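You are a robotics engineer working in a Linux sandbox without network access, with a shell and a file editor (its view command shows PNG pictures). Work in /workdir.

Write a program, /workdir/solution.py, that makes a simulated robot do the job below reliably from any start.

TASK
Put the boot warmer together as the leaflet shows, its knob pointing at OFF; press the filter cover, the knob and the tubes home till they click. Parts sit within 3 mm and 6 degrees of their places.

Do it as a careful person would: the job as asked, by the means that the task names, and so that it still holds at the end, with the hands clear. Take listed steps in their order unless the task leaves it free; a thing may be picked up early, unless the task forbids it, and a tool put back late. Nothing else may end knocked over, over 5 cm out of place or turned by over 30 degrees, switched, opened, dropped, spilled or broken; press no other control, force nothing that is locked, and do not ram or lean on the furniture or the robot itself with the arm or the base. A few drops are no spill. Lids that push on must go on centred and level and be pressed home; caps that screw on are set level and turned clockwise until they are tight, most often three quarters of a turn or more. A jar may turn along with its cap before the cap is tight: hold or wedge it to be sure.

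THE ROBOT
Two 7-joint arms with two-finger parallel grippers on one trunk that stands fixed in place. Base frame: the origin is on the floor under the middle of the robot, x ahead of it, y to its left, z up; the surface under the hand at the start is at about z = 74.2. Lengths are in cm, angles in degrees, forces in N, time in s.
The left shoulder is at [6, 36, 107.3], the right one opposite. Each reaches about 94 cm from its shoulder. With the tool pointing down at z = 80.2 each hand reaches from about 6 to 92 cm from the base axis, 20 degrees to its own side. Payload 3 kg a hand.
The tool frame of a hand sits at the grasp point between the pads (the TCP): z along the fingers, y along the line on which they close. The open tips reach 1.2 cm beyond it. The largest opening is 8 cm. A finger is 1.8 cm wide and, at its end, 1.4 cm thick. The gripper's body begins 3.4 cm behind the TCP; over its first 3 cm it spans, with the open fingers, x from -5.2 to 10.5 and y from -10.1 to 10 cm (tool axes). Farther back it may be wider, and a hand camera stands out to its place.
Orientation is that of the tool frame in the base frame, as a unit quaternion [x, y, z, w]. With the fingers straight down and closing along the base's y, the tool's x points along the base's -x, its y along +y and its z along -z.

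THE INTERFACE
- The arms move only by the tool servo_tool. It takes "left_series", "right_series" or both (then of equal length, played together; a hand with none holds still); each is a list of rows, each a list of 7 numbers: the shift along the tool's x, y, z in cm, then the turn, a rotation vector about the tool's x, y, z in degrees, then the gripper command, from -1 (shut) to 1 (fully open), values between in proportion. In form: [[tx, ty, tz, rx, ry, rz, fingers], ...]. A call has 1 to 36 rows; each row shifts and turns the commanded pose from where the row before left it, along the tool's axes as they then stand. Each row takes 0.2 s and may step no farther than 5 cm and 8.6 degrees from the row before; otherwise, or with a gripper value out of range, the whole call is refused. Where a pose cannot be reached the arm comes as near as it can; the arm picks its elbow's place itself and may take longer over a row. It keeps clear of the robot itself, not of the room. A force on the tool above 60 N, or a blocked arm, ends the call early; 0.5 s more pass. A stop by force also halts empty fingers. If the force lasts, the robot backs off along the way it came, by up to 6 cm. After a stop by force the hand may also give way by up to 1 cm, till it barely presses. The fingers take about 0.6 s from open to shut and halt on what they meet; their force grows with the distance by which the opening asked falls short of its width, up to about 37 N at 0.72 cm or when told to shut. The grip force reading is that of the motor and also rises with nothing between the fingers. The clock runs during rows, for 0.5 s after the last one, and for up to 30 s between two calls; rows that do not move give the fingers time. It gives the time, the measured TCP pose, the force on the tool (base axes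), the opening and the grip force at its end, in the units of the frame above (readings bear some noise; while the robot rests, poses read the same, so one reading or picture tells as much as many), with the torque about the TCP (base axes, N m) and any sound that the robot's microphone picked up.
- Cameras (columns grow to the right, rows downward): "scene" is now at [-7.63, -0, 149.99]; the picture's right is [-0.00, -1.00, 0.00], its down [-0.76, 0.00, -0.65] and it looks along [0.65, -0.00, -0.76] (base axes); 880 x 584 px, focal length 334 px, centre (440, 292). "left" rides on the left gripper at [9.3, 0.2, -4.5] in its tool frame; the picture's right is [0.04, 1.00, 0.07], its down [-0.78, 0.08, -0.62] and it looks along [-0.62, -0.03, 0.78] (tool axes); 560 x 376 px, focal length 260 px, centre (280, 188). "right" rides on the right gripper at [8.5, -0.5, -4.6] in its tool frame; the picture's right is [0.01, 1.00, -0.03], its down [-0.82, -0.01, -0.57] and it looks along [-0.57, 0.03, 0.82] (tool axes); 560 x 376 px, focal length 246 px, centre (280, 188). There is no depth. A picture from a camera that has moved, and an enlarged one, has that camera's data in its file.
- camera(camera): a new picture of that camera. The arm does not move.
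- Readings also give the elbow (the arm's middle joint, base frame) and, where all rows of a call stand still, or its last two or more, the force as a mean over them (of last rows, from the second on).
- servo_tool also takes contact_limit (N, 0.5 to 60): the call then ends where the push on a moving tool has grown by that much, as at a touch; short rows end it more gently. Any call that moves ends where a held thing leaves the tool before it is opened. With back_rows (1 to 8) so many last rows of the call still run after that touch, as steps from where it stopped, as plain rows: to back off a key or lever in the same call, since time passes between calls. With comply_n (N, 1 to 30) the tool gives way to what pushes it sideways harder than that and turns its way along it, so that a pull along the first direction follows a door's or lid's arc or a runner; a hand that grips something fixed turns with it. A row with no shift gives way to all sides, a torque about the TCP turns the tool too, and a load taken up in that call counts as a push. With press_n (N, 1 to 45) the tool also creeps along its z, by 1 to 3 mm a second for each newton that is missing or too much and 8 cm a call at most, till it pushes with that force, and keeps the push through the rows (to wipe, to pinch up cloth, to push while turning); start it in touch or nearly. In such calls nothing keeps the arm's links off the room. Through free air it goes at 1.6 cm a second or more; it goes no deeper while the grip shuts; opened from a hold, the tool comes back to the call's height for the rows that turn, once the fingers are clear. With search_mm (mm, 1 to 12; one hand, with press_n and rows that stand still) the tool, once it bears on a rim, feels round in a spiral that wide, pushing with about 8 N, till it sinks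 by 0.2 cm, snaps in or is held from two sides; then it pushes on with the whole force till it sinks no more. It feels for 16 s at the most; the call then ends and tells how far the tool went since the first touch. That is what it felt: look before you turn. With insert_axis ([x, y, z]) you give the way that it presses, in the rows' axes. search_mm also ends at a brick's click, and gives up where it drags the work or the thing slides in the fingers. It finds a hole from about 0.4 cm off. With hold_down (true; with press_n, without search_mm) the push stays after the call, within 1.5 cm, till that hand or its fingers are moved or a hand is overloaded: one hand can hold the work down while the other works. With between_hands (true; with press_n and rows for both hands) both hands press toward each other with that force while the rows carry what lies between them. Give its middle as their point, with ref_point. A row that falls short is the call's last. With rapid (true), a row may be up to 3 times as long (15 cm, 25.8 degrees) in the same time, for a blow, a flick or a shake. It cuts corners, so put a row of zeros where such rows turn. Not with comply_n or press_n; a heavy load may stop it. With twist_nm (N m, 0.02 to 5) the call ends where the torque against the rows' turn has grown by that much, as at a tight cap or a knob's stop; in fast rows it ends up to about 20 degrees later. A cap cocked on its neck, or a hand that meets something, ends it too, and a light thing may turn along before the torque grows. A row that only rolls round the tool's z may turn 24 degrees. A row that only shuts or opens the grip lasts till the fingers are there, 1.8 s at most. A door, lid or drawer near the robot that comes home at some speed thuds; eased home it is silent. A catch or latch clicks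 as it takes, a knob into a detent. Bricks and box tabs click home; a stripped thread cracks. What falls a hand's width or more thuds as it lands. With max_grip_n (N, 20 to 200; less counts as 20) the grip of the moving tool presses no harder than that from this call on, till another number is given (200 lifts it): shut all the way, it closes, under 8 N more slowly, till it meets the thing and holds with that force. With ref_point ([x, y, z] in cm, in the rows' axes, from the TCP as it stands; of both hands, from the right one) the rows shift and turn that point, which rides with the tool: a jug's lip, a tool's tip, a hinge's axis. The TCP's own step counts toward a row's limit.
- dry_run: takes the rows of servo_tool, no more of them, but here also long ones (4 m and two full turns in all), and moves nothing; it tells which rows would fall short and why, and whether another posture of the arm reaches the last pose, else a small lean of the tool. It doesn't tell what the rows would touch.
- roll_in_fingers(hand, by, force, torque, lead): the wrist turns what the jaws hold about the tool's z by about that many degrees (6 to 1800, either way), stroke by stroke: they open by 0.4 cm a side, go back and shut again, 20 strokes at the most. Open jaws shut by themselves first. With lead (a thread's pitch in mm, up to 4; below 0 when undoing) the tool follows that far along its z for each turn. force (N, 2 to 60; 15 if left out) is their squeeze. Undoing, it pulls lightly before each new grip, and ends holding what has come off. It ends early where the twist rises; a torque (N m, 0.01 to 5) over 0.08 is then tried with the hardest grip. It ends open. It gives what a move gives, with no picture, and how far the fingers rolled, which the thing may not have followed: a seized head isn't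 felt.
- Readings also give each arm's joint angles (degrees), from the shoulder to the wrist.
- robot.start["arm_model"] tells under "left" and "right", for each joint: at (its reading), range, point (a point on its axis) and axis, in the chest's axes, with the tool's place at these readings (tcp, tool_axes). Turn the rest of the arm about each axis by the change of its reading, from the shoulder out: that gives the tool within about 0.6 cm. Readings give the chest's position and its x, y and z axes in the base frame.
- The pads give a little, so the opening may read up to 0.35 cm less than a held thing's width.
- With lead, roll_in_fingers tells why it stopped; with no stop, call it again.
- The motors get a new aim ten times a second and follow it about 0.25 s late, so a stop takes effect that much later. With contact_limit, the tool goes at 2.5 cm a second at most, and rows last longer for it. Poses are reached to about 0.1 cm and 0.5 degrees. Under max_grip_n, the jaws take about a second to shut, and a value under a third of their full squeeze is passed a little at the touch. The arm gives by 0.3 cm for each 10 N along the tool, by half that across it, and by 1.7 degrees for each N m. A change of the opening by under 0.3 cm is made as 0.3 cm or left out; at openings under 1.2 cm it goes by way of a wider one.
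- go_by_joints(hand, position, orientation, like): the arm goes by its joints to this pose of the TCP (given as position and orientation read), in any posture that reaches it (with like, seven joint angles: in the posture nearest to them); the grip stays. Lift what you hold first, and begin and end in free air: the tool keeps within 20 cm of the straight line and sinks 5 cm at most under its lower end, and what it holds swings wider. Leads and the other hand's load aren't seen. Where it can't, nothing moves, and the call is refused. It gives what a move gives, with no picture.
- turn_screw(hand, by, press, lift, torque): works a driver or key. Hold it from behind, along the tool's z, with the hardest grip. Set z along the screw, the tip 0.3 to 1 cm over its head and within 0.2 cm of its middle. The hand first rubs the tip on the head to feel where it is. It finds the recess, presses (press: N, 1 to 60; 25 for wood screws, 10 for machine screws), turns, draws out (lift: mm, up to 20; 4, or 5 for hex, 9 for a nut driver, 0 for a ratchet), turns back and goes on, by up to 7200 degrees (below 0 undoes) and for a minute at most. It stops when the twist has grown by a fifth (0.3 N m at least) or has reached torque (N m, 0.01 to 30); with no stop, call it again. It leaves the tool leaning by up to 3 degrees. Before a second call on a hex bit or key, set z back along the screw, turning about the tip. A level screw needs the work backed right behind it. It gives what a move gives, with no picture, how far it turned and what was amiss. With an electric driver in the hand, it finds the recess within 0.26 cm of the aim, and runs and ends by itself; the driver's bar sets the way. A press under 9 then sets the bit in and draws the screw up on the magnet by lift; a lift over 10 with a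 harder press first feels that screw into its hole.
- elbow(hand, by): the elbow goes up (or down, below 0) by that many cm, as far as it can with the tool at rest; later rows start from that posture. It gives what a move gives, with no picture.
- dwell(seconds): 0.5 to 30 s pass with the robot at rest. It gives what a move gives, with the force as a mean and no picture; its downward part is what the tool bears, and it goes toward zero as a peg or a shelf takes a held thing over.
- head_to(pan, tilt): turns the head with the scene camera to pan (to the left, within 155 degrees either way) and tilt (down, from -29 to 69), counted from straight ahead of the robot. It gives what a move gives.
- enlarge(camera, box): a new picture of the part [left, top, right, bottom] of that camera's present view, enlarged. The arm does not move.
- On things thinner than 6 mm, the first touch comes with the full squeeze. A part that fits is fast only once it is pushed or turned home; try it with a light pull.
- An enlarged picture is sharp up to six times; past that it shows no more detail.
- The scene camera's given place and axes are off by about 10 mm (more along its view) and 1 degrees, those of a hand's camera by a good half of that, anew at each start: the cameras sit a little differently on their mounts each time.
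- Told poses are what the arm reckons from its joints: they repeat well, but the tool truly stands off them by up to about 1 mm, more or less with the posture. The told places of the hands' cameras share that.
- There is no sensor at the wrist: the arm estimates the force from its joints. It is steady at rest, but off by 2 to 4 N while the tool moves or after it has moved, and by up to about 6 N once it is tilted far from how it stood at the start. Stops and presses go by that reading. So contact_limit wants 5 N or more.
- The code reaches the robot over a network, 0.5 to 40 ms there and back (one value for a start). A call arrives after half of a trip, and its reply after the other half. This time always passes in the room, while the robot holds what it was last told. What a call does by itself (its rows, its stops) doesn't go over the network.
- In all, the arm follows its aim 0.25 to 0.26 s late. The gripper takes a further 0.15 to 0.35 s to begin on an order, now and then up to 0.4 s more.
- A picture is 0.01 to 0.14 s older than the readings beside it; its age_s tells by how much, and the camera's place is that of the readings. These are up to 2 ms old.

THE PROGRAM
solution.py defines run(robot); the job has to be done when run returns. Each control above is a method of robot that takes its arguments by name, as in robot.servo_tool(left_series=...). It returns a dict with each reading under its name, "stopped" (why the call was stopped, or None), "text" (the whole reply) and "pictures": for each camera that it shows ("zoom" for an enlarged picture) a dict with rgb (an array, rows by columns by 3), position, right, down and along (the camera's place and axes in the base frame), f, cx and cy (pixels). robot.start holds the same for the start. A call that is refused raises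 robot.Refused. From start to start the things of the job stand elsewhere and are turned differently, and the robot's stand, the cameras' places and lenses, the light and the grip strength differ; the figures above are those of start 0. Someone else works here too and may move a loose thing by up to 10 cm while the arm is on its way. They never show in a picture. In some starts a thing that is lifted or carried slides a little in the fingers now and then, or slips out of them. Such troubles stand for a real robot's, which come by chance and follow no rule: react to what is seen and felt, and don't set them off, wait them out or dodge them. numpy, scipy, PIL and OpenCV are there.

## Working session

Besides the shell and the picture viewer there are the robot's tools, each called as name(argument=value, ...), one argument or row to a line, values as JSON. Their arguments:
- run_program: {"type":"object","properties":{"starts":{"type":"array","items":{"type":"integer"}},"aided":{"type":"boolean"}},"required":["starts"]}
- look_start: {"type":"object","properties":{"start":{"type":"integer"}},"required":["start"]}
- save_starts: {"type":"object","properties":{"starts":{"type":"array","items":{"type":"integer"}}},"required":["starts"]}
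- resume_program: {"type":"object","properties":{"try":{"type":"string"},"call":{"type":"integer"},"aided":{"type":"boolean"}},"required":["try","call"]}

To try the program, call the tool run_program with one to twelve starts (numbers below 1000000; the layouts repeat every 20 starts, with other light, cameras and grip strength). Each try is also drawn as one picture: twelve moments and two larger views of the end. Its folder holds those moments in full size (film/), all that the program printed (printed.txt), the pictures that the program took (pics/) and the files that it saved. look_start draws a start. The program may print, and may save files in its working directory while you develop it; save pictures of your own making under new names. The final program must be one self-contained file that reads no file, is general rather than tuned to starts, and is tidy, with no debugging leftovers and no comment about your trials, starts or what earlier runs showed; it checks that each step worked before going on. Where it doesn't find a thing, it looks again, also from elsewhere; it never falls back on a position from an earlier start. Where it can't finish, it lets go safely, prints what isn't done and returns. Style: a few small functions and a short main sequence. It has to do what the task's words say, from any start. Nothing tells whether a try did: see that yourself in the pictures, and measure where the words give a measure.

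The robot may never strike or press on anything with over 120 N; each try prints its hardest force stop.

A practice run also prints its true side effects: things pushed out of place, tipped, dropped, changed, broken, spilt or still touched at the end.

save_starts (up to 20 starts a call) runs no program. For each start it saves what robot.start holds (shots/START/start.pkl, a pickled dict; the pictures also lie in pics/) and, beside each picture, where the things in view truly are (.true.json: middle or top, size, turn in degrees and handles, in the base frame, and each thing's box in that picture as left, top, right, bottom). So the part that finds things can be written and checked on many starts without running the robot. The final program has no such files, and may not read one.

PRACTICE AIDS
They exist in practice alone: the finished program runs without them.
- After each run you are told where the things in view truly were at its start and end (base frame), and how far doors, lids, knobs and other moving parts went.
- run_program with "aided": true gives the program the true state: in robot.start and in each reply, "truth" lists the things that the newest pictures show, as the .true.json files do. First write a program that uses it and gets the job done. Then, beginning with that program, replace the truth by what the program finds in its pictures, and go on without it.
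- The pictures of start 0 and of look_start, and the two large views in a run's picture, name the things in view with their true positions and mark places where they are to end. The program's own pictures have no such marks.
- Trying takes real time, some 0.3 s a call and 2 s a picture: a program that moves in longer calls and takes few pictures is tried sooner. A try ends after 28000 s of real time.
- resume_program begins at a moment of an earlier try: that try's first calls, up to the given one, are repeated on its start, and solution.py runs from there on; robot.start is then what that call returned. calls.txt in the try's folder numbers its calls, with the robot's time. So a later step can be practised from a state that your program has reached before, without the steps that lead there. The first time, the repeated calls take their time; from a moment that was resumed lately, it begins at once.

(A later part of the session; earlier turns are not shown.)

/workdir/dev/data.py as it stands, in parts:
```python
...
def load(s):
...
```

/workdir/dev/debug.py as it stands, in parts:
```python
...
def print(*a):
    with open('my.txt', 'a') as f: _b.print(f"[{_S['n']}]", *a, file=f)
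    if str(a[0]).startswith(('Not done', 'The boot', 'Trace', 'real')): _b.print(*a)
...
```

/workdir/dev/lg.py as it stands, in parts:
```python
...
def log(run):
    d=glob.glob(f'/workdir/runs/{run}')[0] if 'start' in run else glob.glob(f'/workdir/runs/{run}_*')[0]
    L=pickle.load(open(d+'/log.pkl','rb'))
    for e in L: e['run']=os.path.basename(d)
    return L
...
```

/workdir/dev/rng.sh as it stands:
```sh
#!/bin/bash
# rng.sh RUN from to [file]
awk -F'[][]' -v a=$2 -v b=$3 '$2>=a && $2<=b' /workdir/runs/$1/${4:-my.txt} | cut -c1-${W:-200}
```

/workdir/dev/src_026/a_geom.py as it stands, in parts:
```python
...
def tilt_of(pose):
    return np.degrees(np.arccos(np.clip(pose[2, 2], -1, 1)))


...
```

View /tmp/v.png

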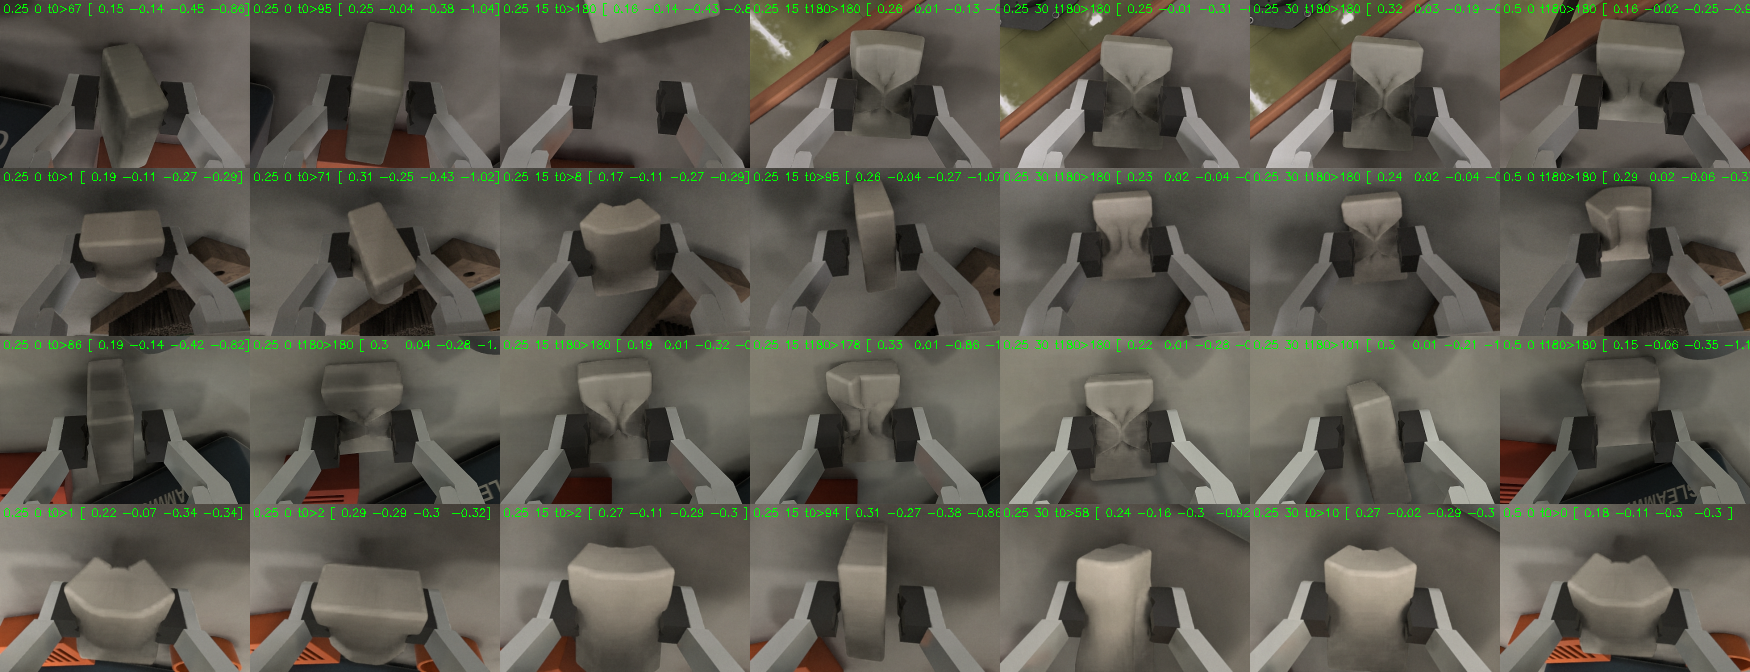

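```bash
cd /workdir/dev && python3 - <<'EOF'
from lg import *
rows=[]
for d in sorted(glob.glob('/workdir/runs/02[4567]_*')):
    L=log(os.path.basename(d)); cur=None
    S=[sum(t['size'][:2])/32 for t in L[0]['truth'] if 'base' in t['name']][0]
    for e in L:
        if e['tag']=='close' and e['things'][0][0]=='felt': cur=[]; rows.append((os.path.basename(d),cur))
        if e['tag']=='hold' and e['things'][0][0]=='felt':
            t=[t for t in e['truth'] if t['name']=='felt filter']
            p=e['things'][0][1]
            cur.append((e['width']-3.14*S,(t[0]['centre'][2]-p[2,3]+.4) if t else -99,t[0]['tilt'] if t else -1,180-tilt_of(e['tool']),(e['scale']-S)*3.14))
for r,c in sorted([r for r in rows if r[1]],key=lambda r:r[1][0][0]): print(r,f'w{c[0][0]:.2f} lean{c[0][3]:.0f} dW{c[0][4]:.2f}',' '.join(f'r{x[1]:.1f}/t{x[2]}' for x in c))
import collections
T=collections.defaultdict(list)
for f in sorted(glob.glob('/workdir/runs/02[123]*/log.pkl')):
    for e in pickle.load(open(f,'rb')):
        if e['t']['tilt']>10: continue
        under=1.55*e['S']-e['tips']; u=e['u']; v=e.get('v',u)
        r=lambda x:x['centre'][2]-x['tool'][2,3]+e['tips']+1.2-1.55*e['S']/2
        T[(round(under/.2)*.2,e['dx'])].append((u['w']-3.14*e['S'],f"{(u['w']-3.14*e['S'])*-100:.0f}:"+('F' if u['tilt']>25 else 'x' if r(u)<-.8 else f"{r(u)*10:.0f}>"+('X' if r(v)<-1 else f"{r(v)*10:.0f}t{v['tilt']}"))))
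for k in sorted(T): print(f'{k[0]:.1f} {k[1]}',*[s for _,s in sorted(T[k],reverse=True)])
EOF
```

```text
027_start44 w-0.35 lean0 dW-0.02 r0.4/t3 r-10.5/t0
025_start46 w-0.32 lean0 dW-0.02 r0.3/t0 r0.3/t0
026_start46 w-0.32 lean0 dW-0.02 r0.4/t6 r0.4/t2
024_start11 w-0.31 lean0 dW-0.02 r0.1/t3 r0.2/t2
026_start42 w-0.29 lean0 dW-0.01 r0.3/t4 r0.3/t0
024_start10 w-0.21 lean0 dW-0.02 r1.6/t2 r1.6/t4
027_start59 w-0.19 lean0 dW-0.01 r0.7/t1 r0.7/t1
025_start42 w-0.18 lean0 dW-0.01 r0.2/t1 r0.3/t1
025_start55 w-0.18 lean0 dW-0.02 r0.8/t3 r0.8/t0
024_start10 w-0.18 lean0 dW-0.02 r-0.1/t72
024_start10 w-0.18 lean0 dW-0.02 r0.7/t1
024_start10 w-0.18 lean0 dW-0.02 r0.7/t1
024_start10 w-0.18 lean0 dW-0.02 r0.9/t2
024_start10 w-0.18 lean0 dW-0.02 r0.8/t1
024_start7 w-0.17 lean30 dW-0.02 r0.3/t8 r0.4/t6
024_start9 w-0.17 lean0 dW-0.02 r0.6/t1
024_start9 w-0.17 lean0 dW-0.02 r0.6/t2
024_start9 w-0.17 lean0 dW-0.02 r0.6/t2
024_start9 w-0.17 lean0 dW-0.02 r0.6/t1
024_start9 w-0.17 lean0 dW-0.02 r0.6/t2
024_start9 w-0.17 lean0 dW-0.02 r-0.0/t1 r0.4/t1 r0.0/t9 r-0.2/t11
026_start52 w-0.16 lean0 dW-0.01 r0.2/t0 r0.2/t1
027_start45 w-0.16 lean0 dW-0.01 r0.6/t1 r0.5/t1
025_start44 w-0.16 lean22 dW-0.02 r-0.3/t44
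025_start44 w-0.16 lean22 dW-0.02 r0.5/t2 r0.5/t1
027_start44 w-0.16 lean8 dW-0.02 r0.3/t2 r0.3/t2
026_start58 w-0.15 lean0 dW-0.01 r0.4/t2 r0.5/t2
025_start50 w-0.15 lean0 dW-0.01 r0.5/t5 r0.4/t3
027_start56 w-0.14 lean0 dW-0.01 r0.3/t1 r0.3/t1
027_start41 w-0.14 lean0 dW-0.01 r0.3/t1
024_start10 w-0.14 lean0 dW-0.02 r0.9/t1
025_start40 w-0.14 lean7 dW-0.02 r0.3/t3 r0.3/t1
025_start51 w-0.13 lean0 dW-0.02 r0.2/t0 r0.2/t0
025_start48 w-0.13 lean8 dW-0.02 r0.6/t3 r0.6/t1
026_start48 w-0.13 lean0 dW-0.02 r0.6/t2 r0.7/t1
024_start11 w-0.12 lean0 dW-0.02 r-0.1/t0
024_start11 w-0.12 lean0 dW-0.02 r0.1/t0
024_start11 w-0.12 lean0 dW-0.02 r0.2/t0 r0.2/t1
027_start53 w-0.12 lean0 dW-0.02 r0.2/t0 r0.2/t1
026_start54 w-0.11 lean0 dW-0.02 r0.1/t0 r0.1/t1
027_start41 w-0.10 lean0 dW-0.01 r0.4/t1 r0.4/t1
026_start43 w-0.10 lean15 dW-0.01 r0.3/t2 r0.3/t1
027_start47 w-0.09 lean30 dW-0.01 r0.2/t4 r0.2/t3 r0.3/t9
026_start57 w-0.09 lean15 dW-0.02 r-0.2/t52
026_start57 w-0.09 lean7 dW-0.02 r0.2/t0 r0.2/t1
027_start49 w-0.09 lean0 dW-0.01 r0.1/t0 r-4.0/t46
0.4 0 8:x 8:x 8:x 8:x 9:x 9:x 13:x 13:x 14:x 14:-7>-7t0 17:x 17:x 17:x 17:x 19:x 19:x
0.4 0.4 8:x 8:x 8:x 8:x 9:x 9:x 13:x 13:x 16:x 17:x 17:x 17:x 17:-7>-7t0 19:x 19:x 19:x
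0.6 0 6:3>4t2 8:2>3t1 8:2>2t3 9:3>4t1 9:3>3t7 13:4>6t1 13:4>5t1 13:4>4t3 13:3>4t1 14:6>7t1 17:9>10t5 17:3>3t4 19:9>10t9 19:10>11t3 23:11>12t13
0.6 0.4 7:F 7:3>3t1 9:4>5t1 9:3>5t0 10:5>6t2 10:4>5t2 13:6>8t9 13:4>5t1 16:x 16:7>8t2 18:7>9t2 19:x
0.8 0 14:8>9t8 25:10>12t5 29:6>10t19
1.0 0 10:4>5t2 10:4>4t1 10:3>2t0 13:F 13:9>10t3 13:7>8t2 13:4>3t1 14:6>7t1 16:F 19:9>10t12 25:8>10t6
1.0 0.4 13:6>6t2 13:6>5t1 13:4>5t1 13:4>4t1
1.2 0 3:-0>9t14 10:5>7t3 10:5>5t0 10:4>5t2 13:12>12t6 14:8>9t1 19:5>6t8 25:15>16t8
1.2 0.4 10:4>6t2 10:3>5t3 13:4>6t1 13:4>5t1
1.2 0.5 11:17>X
1.4 0 13:7>9t11 14:5>5t5 25:11>12t4 29:9>10t11
1.4 0.5 13:5>7t2
1.6 0 13:4>5t1 14:10>11t5 19:7>8t2 25:F
1.6 0.5 13:5>8t1
```

```bash
cd /workdir && W=170 dev/rng.sh 027_start41 37 142 | grep -v "sighted\|inspect"; grep -h " hold" runs/027_start41/my.txt | tail -7 | cut -c1-100; dev/rng.sh 027_start41 50 63 mycalls.txt | cut -c1-110;  dev/rng.sh 027_start49 54 66 mycalls.txt | cut -c1-110; cd dev; python3 lg.py 027_start41:56,59,98,118 027_start49:57,60 027_start44:112,115; python3 -c "
import cv2; im=cv2.imread('/tmp/v.png'); cv2.imwrite('/tmp/v.png',cv2.resize(im,None,fx=.75,fy=.75,interpolation=cv2.INTER_AREA))"
```

```text
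[37] calibrate None scale 1.119 [ 56.78 -14.41  76.75] err [-0.02 -0.01 -0.45] tilt 0.0/0 yaw 0.2 [(1.122, [73.6, 80.8])] table 73.17
[39] look_round missing [] bad ['base err [-0.02 -0.01 -0.45] tilt 0.0/0 yaw 0.2'] clutter 8
[44] calibrate 78.74 scale 1.119 [ 56.76 -14.37  77.28] err [-0.04  0.03  0.08] tilt 0.0/0 yaw 0.2 [(1.122, [73.6, 80.8])] table 73.71
[46] look_round missing [] bad [] clutter 8
[47] look_round missing [] bad [] clutter 8
[47] PICK felt left cost 1.3 lean 0 [ 46.82 -28.77  74.57] to seat
[50]  close s0.77 moved [0.13 0.08 0.  ] err [0.06 0.11 0.07] tilt 0.0/0 yaw 0.6
[56]  hold s0.00 w 3.38 slid [0. 0. 0.] [0. 0. 0.] err [0.16 0.21 0.08] tilt 0.1/1 yaw 0.5
[59] Setback: the felt does not sit well in the fingers.
[64] look_round missing [] bad [] clutter 8
[64] PICK felt left cost 1.3 lean 0 [ 46.84 -28.71  74.57] to seat
[68]  close s0.73 moved [0.17 0.1  0.  ] err [0.11 0.18 0.07] tilt 0.0/0 yaw 0.4
[74]  hold s0.62 w 3.42 slid [-0.01 -0.04 -0.  ] [-1.1  -0.18 -0.12] err [ 0.1   0.26 -0.01] tilt 1.1/1 yaw 0.5
[77]  hold s0.71 w 3.42 slid [-0.01  0.03 -0.  ] [ 0.06 -0.13  0.04] err [-0.13  0.17 -0.03] tilt 0.1/1 yaw 1.0
[77]  seat s0.87 (array([0.04, 0.01, 0.05]), array([ 0.  , -0.  ,  0.01]))
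[79]  lowered [ 0.05 -0.02 -0.09]
[85] PICK cover right cost 4.5 lean 15 [ 57.84 -28.28  74.81] to seat
[87]  close s0.13 moved [0. 0. 0.] err [8.94 0.02 0.11] tilt 0.0/0 yaw -0.6
[87] Setback: the cover is not where it was seen.
[90] PICK cover right cost 4.8 lean 15 [ 47.94 -28.33  74.81] to seat
[92]  close s0.96 moved [0.15 0.13 0.  ] err [0.09 0.2  0.11] tilt 0.0/0 yaw 0.3
[98]  hold s0.76 w 6.73 slid [ 0.09 -0.16 -0.06] [-0.   -0.15  0.04] err [ 0.15 -0.21  0.13] tilt 0.5/0 yaw -0.2
[98]  seat s0.74 (array([-0.12,  0.03,  0.02]), array([-0.01,  0.02, -0.94]))
[101] ! servo_tool r {'press_n': 10, 'search_mm': 4}  [] pos [50.78, -17.17, 81.29] F [1.4, -3.2, 8.0] w 6.7
[101]  lowered [-0.93  0.17  0.86]
[101] Setback: the cover does not go in.
[103] Setback: the cover has to be taken anew.
[110] PICK cover right cost 5.5 lean 15 [ 48.16 -28.24  74.83] to seat
[112]  close s0.94 moved [ 0.04 -0.42  0.  ] err [-0.   -0.36  0.13] tilt 0.5/0 yaw -0.0
[118]  hold s0.81 w 6.7 slid [0.07 0.2  0.02] [ 0.04 -0.24 -0.11] err [-0.18 -0.22  0.06] tilt 0.6/1 yaw 0.0
[118]  seat s0.80 (array([-0.14, -0.27,  0.05]), array([ 0.03, -0.05, -0.22]))
[121] ! servo_tool r {'press_n': 10, 'search_mm': 4}  [] pos [51.51, -17.39, 80.65] F [2.4, -7.5, 7.2] w 6.7
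[122]  lowered [-0.52  0.37  0.07]
[134] ! servo_tool l {'press_n': 45}  ['heard: snap'] pos [51.54, -17.12, 82.05] F [-5.2, 5.8, 43.6] w 2.41
[136]  pressed True
[141] PICK knob left cost 4.0 lean 0 [ 31.99 -11.74  74.56] to seat
[182]  hold s0.90 w 3.42 slid [ 0.    0.03 -0.06] [ 0.07 -0.01 -0.27] err [-0.11 -0.18  0.04] tilt 1
[200]  hold s0.93 w 3.38 slid [-0.01 -0.02  0.01] [ 0.    0.05 -0.02] err [-0.04  0.11  0.07] tilt 0
[208]  hold s0.97 w 3.38 slid [ 0.02  0.04 -0.01] [ 0.    0.03 -0.  ] err [0.03 0.1  0.07] tilt 0.1/
[227]  hold s0.70 w 5.44 slid [-0.03 -0.01 -0.04] [ 0.01 -0.1  -0.  ] err [0.04 0.04 0.12] tilt 0.2/
[244]  hold s0.89 w 5.47 slid [-0.03  0.18  0.04] [ 0.03 -0.13 -0.03] err [-0.07 -0.19  0.12] tilt 0
[260]  hold s0.77 w 4.18 slid [ 0.01 -0.03 -0.06] [-0.    0.01  0.  ] err [-0.04  0.14  0.1 ] tilt 0
[278]  hold s0.76 w 3.96 slid [ 0.06  0.06 -0.06] [-0.    0.04  0.  ] err [0.02 0.2  0.13] tilt 0.0/
[50] t=None enlarge left
[51] t=167.0 servo_tool l {}  [] pos [46.73, -28.87, 81.18] F [1.0, -0.5, -0.2] w 5.11
[52] t=169.8 servo_tool l {'contact_limit': 8}  [] pos [46.67, -28.89, 75.79] F [-0.2, 0.6, 0.0] w 5.11
[53] t=171.1 servo_tool l {}  [] pos [46.67, -28.88, 75.78] F [-0.2, 0.6, 0.0] w 3.71
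[54] t=172.0 servo_tool l {}  [] pos [46.67, -28.88, 75.78] F [-0.2, 0.6, 0.0] w 3.38
[55] t=173.1 servo_tool l {}  [] pos [46.69, -28.91, 76.9] F [0.1, -0.4, 0.2] w 3.38
[56] t=None enlarge left
[57] t=174.2 servo_tool l {}  [] pos [46.64, -28.88, 75.7] F [1.0, -0.5, 0.3] w 3.38
[58] t=175.4 servo_tool l {}  [] pos [46.65, -28.88, 75.7] F [1.1, -0.6, 0.3] w 5.11
[59] t=176.9 servo_tool l {}  [] pos [46.71, -28.9, 82.28] F [-0.3, -0.3, 0.5] w 5.11
[60] t=184.6 servo_tool l {}  [] pos [54.38, 39.83, 113.34] F [-1.9, -0.1, 0.0] w 5.11
[61] t=187.9 servo_tool l {}  [] pos [36.16, 52.1, 114.16] F [1.6, 1.2, -0.8] w 5.11
[62] t=188.6 servo_tool l {}  [] pos [35.98, 51.96, 114.4] F [0.8, -0.6, -1.5] w 5.11
[63] t=None enlarge scene
[54] t=166.7 servo_tool r {}  [] pos [48.02, 14.3, 76.0] F [0.3, 0.3, 2.0] w 3.8
[55] t=168.1 servo_tool r {}  [] pos [48.02, 14.3, 76.0] F [0.3, 0.3, 1.9] w 3.49
[56] t=169.2 servo_tool r {}  [] pos [47.98, 14.34, 76.95] F [1.0, -1.0, 0.3] w 3.49
[57] t=None enlarge right
[58] t=170.7 servo_tool r {}  [] pos [47.99, 14.3, 82.54] F [0.9, 0.1, 0.2] w 3.49
[59] t=175.8 servo_tool r {}  [] pos [53.33, -13.42, 85.87] F [-0.2, 1.3, 2.1] w 3.49
[60] t=None enlarge right
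[61] t=181.6 servo_tool r {}  [] pos [48.04, 14.41, 82.19] F [1.0, 0.0, 0.1] w 3.49
[62] t=185.7 servo_tool r {'contact_limit': 6}  [] pos [48.11, 14.34, 75.4] F [-0.2, 0.4, 0.5] w 3.49
[63] t=187.0 servo_tool r {}  [] pos [48.1, 14.34, 75.4] F [-0.2, 0.5, 0.4] w 4.19
[64] t=188.6 servo_tool r {}  [] pos [48.06, 14.32, 82.12] F [0.5, -0.1, 0.7] w 4.19
[65] t=196.3 servo_tool r {}  [] pos [38.63, -50.83, 114.02] F [0.5, 0.6, 1.0] w 4.19
[66] t=197.5 servo_tool r {}  [] pos [35.76, -51.89, 114.44] F [0.9, 0.6, 1.5] w 4.19
```

View /tmp/v.png

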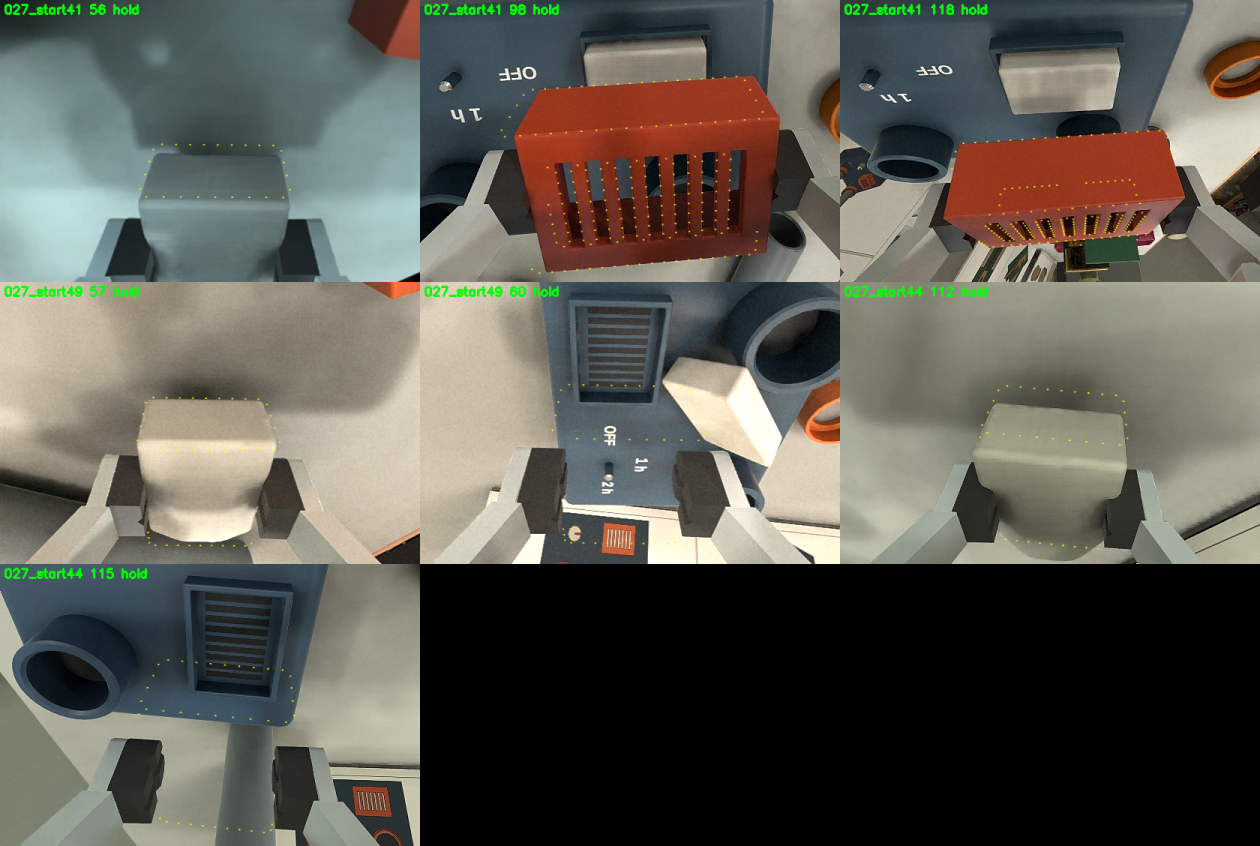

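```bash
cd /workdir; wc -l src/*.py; cat build.sh; cat src/a_geom.py src/b_shapes.py src/c_kit.py
```

```text
   92 src/a_geom.py
   96 src/b_shapes.py
   93 src/c_kit.py
  160 src/d_view.py
  202 src/e_find.py
   92 src/f_kin.py
  142 src/g_robot.py
  170 src/h_bench.py
  182 src/i_plan.py
  204 src/j_survey.py
  259 src/k_act.py
  116 src/l_way.py
   57 src/m_main.py
 1865 total
#!/bin/bash
cd /workdir; cat src/*.py $@ > solution.py; python3 -m pyflakes solution.py 2>/dev/null | head; python3 -c "import ast;ast.parse(open('solution.py').read())"; wc -l solution.py
"""Assemble the boot warmer: felt, cover, knob (at OFF), tubes, drip cups, nozzles.

Things are found by matching the edges and colours of simple shape models to the pictures. The
cameras are calibrated on the base, moves are checked against a model of the arms and of what stands
on the table, and every part is measured in the hand before it goes in and in its seat afterwards.
Lengths are in cm, angles in degrees, poses are 4 x 4 matrices in the robot's base frame.
"""
import copy
import itertools
import re
from collections import namedtuple

import cv2
import numpy as np
from scipy.spatial.transform import Rotation

HANDS = ("left", "right")
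UP = np.array([0.0, 0.0, 1.0])


# ---------------------------------------------------------------- poses

def shift(x=0.0, y=0.0, z=0.0):
    pose = np.eye(4)
    pose[:3, 3] = x, y, z
    return pose


def turn(x=0.0, y=0.0, z=0.0):
    """The turn by this rotation vector."""
    pose = np.eye(4)
    pose[:3, :3] = cv2.Rodrigues(np.radians([x, y, z]))[0]
    return pose


def inverse(pose):
    return np.linalg.inv(pose)


def apply(pose, points):
    return np.asarray(points) @ pose[:3, :3].T + pose[:3, 3]


def place_of(pose):
    return pose[:3, 3]


def yaw_of(pose):
    return np.degrees(np.arctan2(pose[1, 0], pose[0, 0]))


def tilt_of(pose):
    return np.degrees(np.arccos(np.clip(pose[2, 2], -1, 1)))


def turn_between(a, b):
    """The rotation vector, in a's axes, that takes a to b."""
    return Rotation.from_matrix(a[:3, :3].T @ b[:3, :3]).as_rotvec(degrees=True)


def norm(vectors):
    return np.linalg.norm(vectors, axis=-1)


def unit(vectors):
    return vectors / np.maximum(norm(vectors), 1e-9)[..., None]


def distance(a, b):
    return norm(place_of(a) - place_of(b))


def wrap(angle, period=360):
    return (angle + period / 2) % period - period / 2


def raised(pose, height):
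    return shift(z=height) @ pose


def pointing_down(yaw, pitch=0):
    """An attitude of the tool. At yaw 0 its camera is on the robot's side; a pitch above 0 lifts the camera."""
    return turn(z=yaw) @ turn(y=180 + pitch)


def nudged(pose, change):
    """The pose shifted by change[:3] and turned about its own origin by change[3:6], in base axes."""
    moved = turn(*change[3:6]) @ pose
    moved[:3, 3] = place_of(pose) + change[:3]
    return moved


# ---------------------------------------------------------------- shapes

def subdivided(points, scale=1.0, step=0.5):
    """The polyline with extra points, so that no piece is longer than step."""
    points = np.array(points, float)
    pieces = [np.linspace(a, b, int(norm((b - a) * scale) / step) + 1, endpoint=False)
              for a, b in zip(points, points[1:])]
    return np.vstack(pieces + [points[-1]])


class Solid:
    """A profile of (offset, height) points swept round an axis, or round a rectangle of half sizes `half`."""

    CELL = 0.025

    def __init__(self, profile, half=(0, 0), at=(0, 0)):
        self.profile, self.half, self.at = np.array(profile, float), np.array(half, float), np.array(at, float)
        cells = self.cells(self.profile[:, 0], self.profile[:, 1])
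        section = np.zeros(cells.max(axis=0)[::-1] + 3, np.uint8)
        self.section = cv2.erode(cv2.fillPoly(section, [cells], 1), np.ones((5, 5))) > 0

    def cells(self, offset, height):
        return np.stack([(offset + self.half.min()) / self.CELL, height / self.CELL + 2], -1).astype(np.int32)

    def contains(self, points):
        x, y = np.abs(points[..., 0] - self.at[0]), np.abs(points[..., 1] - self.at[1])
        offset = np.maximum(x - self.half[0], y - self.half[1]) if self.half.any() else np.hypot(x, y)
        cells = np.clip(self.cells(offset, points[..., 2]), 0, np.array(self.section.shape[::-1]) - 1)
        return self.section[cells[..., 1], cells[..., 0]]

    def edges(self):
        """For each edge of the mesh: its middle, its run and the normals of the faces beside it."""
        if self.half.any():
            corners = [(1, -1), (1, 1), (-1, 1), (-1, -1), (1, -1)]
            ring = subdivided(corners, self.half, 0.35)[:-1]
        else:
            angles = np.radians(np.arange(0, 360, 7.5))
            ring = np.c_[np.cos(angles), np.sin(angles)]
        profile = subdivided(self.profile)
        flat = self.at + ring[:, None] * (self.half + profile[:, :1])
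        here = np.dstack([flat, np.broadcast_to(profile[:, 1], flat.shape[:2])])
        beside = np.roll(here, -1, axis=0)
        normals = unit(np.cross(beside[:, 1:] - here[:, :-1], here[:, 1:] - beside[:, :-1]))
        level = [(here + beside)[:, 1:-1] / 2, (beside - here)[:, 1:-1], normals[:, :-1], normals[:, 1:]]
        rising = [(here[:, 1:] + here[:, :-1]) / 2, np.diff(here, axis=1), normals, np.roll(normals, 1, axis=0)]
        return np.concatenate([np.stack(group, 2).reshape(-1, 4, 3) for group in (level, rising)])


def block(half, height):
    return Solid([(-min(half), 0), (0, 0), (0, height), (-min(half), height)], half)


def stripe(half, at, height):
    return Solid([(0, height - 0.01), (0, height), (-min(half), height)], half, at)


class Shape:
    """A thing made of solids. Its origin is its middle, and `scale` turns the solids' lengths into cm."""

    def __init__(self, solids, scale):
        self.bodies = [solid for solid in solids if solid.section.any()]
        self.round = not solids[0].half.any()
        edges = np.concatenate([solid.edges() for solid in solids])
        self.size = np.ptp(edges[:, 0], axis=0) * scale
        self.scale, self.middle = scale, UP * self.size / 2
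        edges[:, :2] *= scale
        edges[:, 0] -= self.middle
        bend = np.sum(edges[:, 2] * edges[:, 3], axis=1)
        real = (bend < 0.9999) & (norm(edges[:, 1]) > 0.02)
        self.edges, self.sharp = edges[real], bend[real] < 0.75
        cloud = np.random.default_rng(0).uniform(-0.5, 0.5, (1000, 3)) * self.size
        self.inner_points = cloud[self.contains(cloud)][:40]
        self.corners = self.edges[:, 0]

    def contains(self, points):
        return np.any([solid.contains((points + self.middle) / self.scale) for solid in self.bodies], axis=0)

    def end(self, side):
        """The shape with only the edges of its last quarter along x, on this side."""
        end, keep = copy.copy(self), self.edges[:, 0, 0] * np.sign(side) > self.size[0] / 4
        end.edges, end.sharp = self.edges[keep], self.sharp[keep]
        return end

    def hides(self, points, eye, depth):
        """Which points have the shape between them and the eye, within `depth` of them."""
        steps = np.geomspace(0.6, depth, 36) - 0.5
        return self.contains(points[:, None] + unit(eye - points)[:, None] * steps[:, None]).any(axis=1)

    def outline(self, eye):
        """Middles and runs of the creases and silhouette edges that show from the eye."""
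        front = np.einsum("nkd,nd->nk", self.edges[:, 2:], eye - self.edges[:, 0]) > 0
        edges = self.edges[np.where(self.sharp, front.any(axis=1), front[:, 0] != front[:, 1])]
        edges = edges[~self.hides(edges[:, 0], eye, norm(self.size))]
        return edges[:, 0], edges[:, 1]


# ---------------------------------------------------------------- the kit

DECK, FRAME_TOP, SOCKET_TOP, TUBE_LENGTH = 4.5, 5.17, 6.4, 13.0
FRAME, SPINDLE, SOCKETS = (-3.92, -3.29), (4.33, -3.44), [(-5.375, 3.135), (5.375, 3.135)]
USUAL_SCALE, ROUGH_TABLE_HEIGHT = 1.15, 74.2


def arc(centre, radii, start, stop, points=5):
    angles = np.radians(np.linspace(start, stop, points))
    return list(np.add(centre, np.c_[np.cos(angles), np.sin(angles)] * radii))


def rings(*corners):
    """A closed profile through these corners."""
    start = np.mean([corners[0], corners[-1]], axis=0)
    return [start, *corners, start]


SOLIDS = {
    "base": [
        Solid([(-6.5, 0), *arc((-0.78, 0.8), 0.78, -90, 0), *arc((-0.74, DECK - 0.74), 0.74, 0, 90), (-6.5, DECK)],
              half=(9.5, 6.5)),
        *[Solid(rings((2.08, DECK), (2.08, 6.32), (2, SOCKET_TOP), (1.72, SOCKET_TOP), (1.58, 6.26), (1.58, DECK)),
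                at=socket) for socket in SOCKETS],
        Solid(rings((0, DECK), (0, FRAME_TOP), (-0.21, FRAME_TOP), (-0.21, DECK)), half=(2.66, 1.87), at=FRAME),
        *[stripe((0.155, 1.25), np.add(FRAME, (0.482 * k, 0)), DECK + 0.02) for k in range(-4, 5)],
        Solid([(0.25, DECK), (0.25, 5.3), (0, 5.37)], at=SPINDLE)],
    "felt": [block((2.35, 1.57), 1.55)],
    "cover": [Solid([(-2.245, 1.63), (-0.31, 1.63), (-0.31, 0), (0, 0), (0, 1.96), (-2.245, 1.96)], half=(3.03, 2.245)),
              *[stripe((0.168, 1.31), (0.69 * k, 0), 1.97) for k in range(-3, 4)]],
    "knob": [Solid([(0, 0), (1.26, 0), (1.26, 1.3), (1.13, 1.5), (0, 1.5)]), stripe((0.565, 0.14), (-0.565, 0), 1.53)],
    "tube": [Solid(rings((1.558, 0), (1.558, TUBE_LENGTH), (1.3, TUBE_LENGTH), (1.3, 0)))],
    "cup": [Solid(rings((2.51, 0), (2.51, 1.46), (2.27, 1.46), (2.27, 0.47), (1.61, 0.47), (1.61, 0)))],
    "nozzle": [Solid([(0, 0), (1.08, 0), (1.21, 0.12), (1.22, 1.3), (1.89, 1.3), (1.89, 4.25), (1.64, 5.33),
                      (1.0, 6.08), (0, 6.3)])],
}

# Ranges of lightness and of warmth (red over blue), as logarithms of their ratio to the table's.
COLOURS = {
    "base": ((-1.5, -0.1), (-0.9, -0.2)), "felt": ((-0.45, 1.0), (-0.12, 0.15)), "cover": ((-1.3, 0.5), (0.4, 3.0)),
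    "knob": ((-0.45, 1.0), (-0.15, 0.2)), "tube": ((-0.7, 0.6), (-0.3, 0.07)), "cup": ((-1.3, 0.5), (0.4, 3.0)),
    "nozzle": ((-2.2, -0.4), (-0.25, 0.1)),
}

# How a part usually rests, and how else it may: its turn, and the yaw after which it looks the same.
RESTS = {"base": [(turn(), 360)], "felt": [(turn(), 180)], "cover": [(turn(), 180)], "knob": [(turn(), 0)],
         "tube": [(turn(x=90), 180), (turn(), 0)], "cup": [(turn(), 0)], "nozzle": [(turn(), 0)]}
ODD_RESTS = {"felt": [(turn(x=90), 180), (turn(y=90), 180)],
             "cover": [(turn(x=90), 360), (turn(y=90), 360), (turn(x=180), 180)],
             "knob": [(turn(x=90), 360), (turn(x=180), 0)], "tube": [],
             "cup": [(turn(x=90), 360), (turn(x=180), 0)], "nozzle": [(turn(x=90), 360)]}

# The leaflet's steps. `spot` and `floor` tell where on the base the part's underside ends up,
# `rim` is the height at which it meets the seat's edge if it comes down off centre.
Seat = namedtuple("Seat", "name spot floor rim")
TUBE_TOP = DECK + TUBE_LENGTH
SEATS = [Seat("felt", FRAME, DECK, FRAME_TOP), Seat("cover", FRAME, DECK, FRAME_TOP), Seat("knob", SPINDLE, DECK, 5.36),
         *[Seat("tube", socket, DECK, SOCKET_TOP) for socket in SOCKETS],
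         *[Seat("cup", socket, SOCKET_TOP, TUBE_TOP) for socket in SOCKETS],
         *[Seat("nozzle", socket, TUBE_TOP - 1.3, TUBE_TOP) for socket in SOCKETS]]
# The parts that click home, each with the opening at which the fingertips bear on its top.
CLICKING = {"cover": 2.4, "knob": 1.3, "tube": 2.0}


class Kind(Shape):
    """One sort of part of the kit."""

    def __init__(self, name, scale):
        super().__init__(SOLIDS[name], scale)
        self.name = name

    def half_extent(self, direction):
        """How far the part reaches from its middle in this direction of its own axes."""
        x, y, z = np.abs(direction) * self.size / 2
        return (np.hypot(x, y) if self.round else x + y) + z

    def clearest(self, view):
        """The view in which the part stands out best from the table."""
        return view.vivid() if self.name == "tube" else view

    def resting(self, attitude, spot):
        """The pose in which the part, turned like this, rests on this point of the table."""
        pose = attitude.copy()
        pose[:3, 3] = spot + UP * self.half_extent(attitude[2, :3])
        return pose

    def symmetries(self):
        """The turns after which the part fits its seat just as well."""
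        step = {"felt": 180, "cover": 180, "knob": 360}.get(self.name, 15)
        flips = (0, 180) if self.name in ("felt", "tube") else (0,)
        return np.array([turn(z=yaw) @ turn(x=flip) for yaw in range(0, 360, step) for flip in flips])
```

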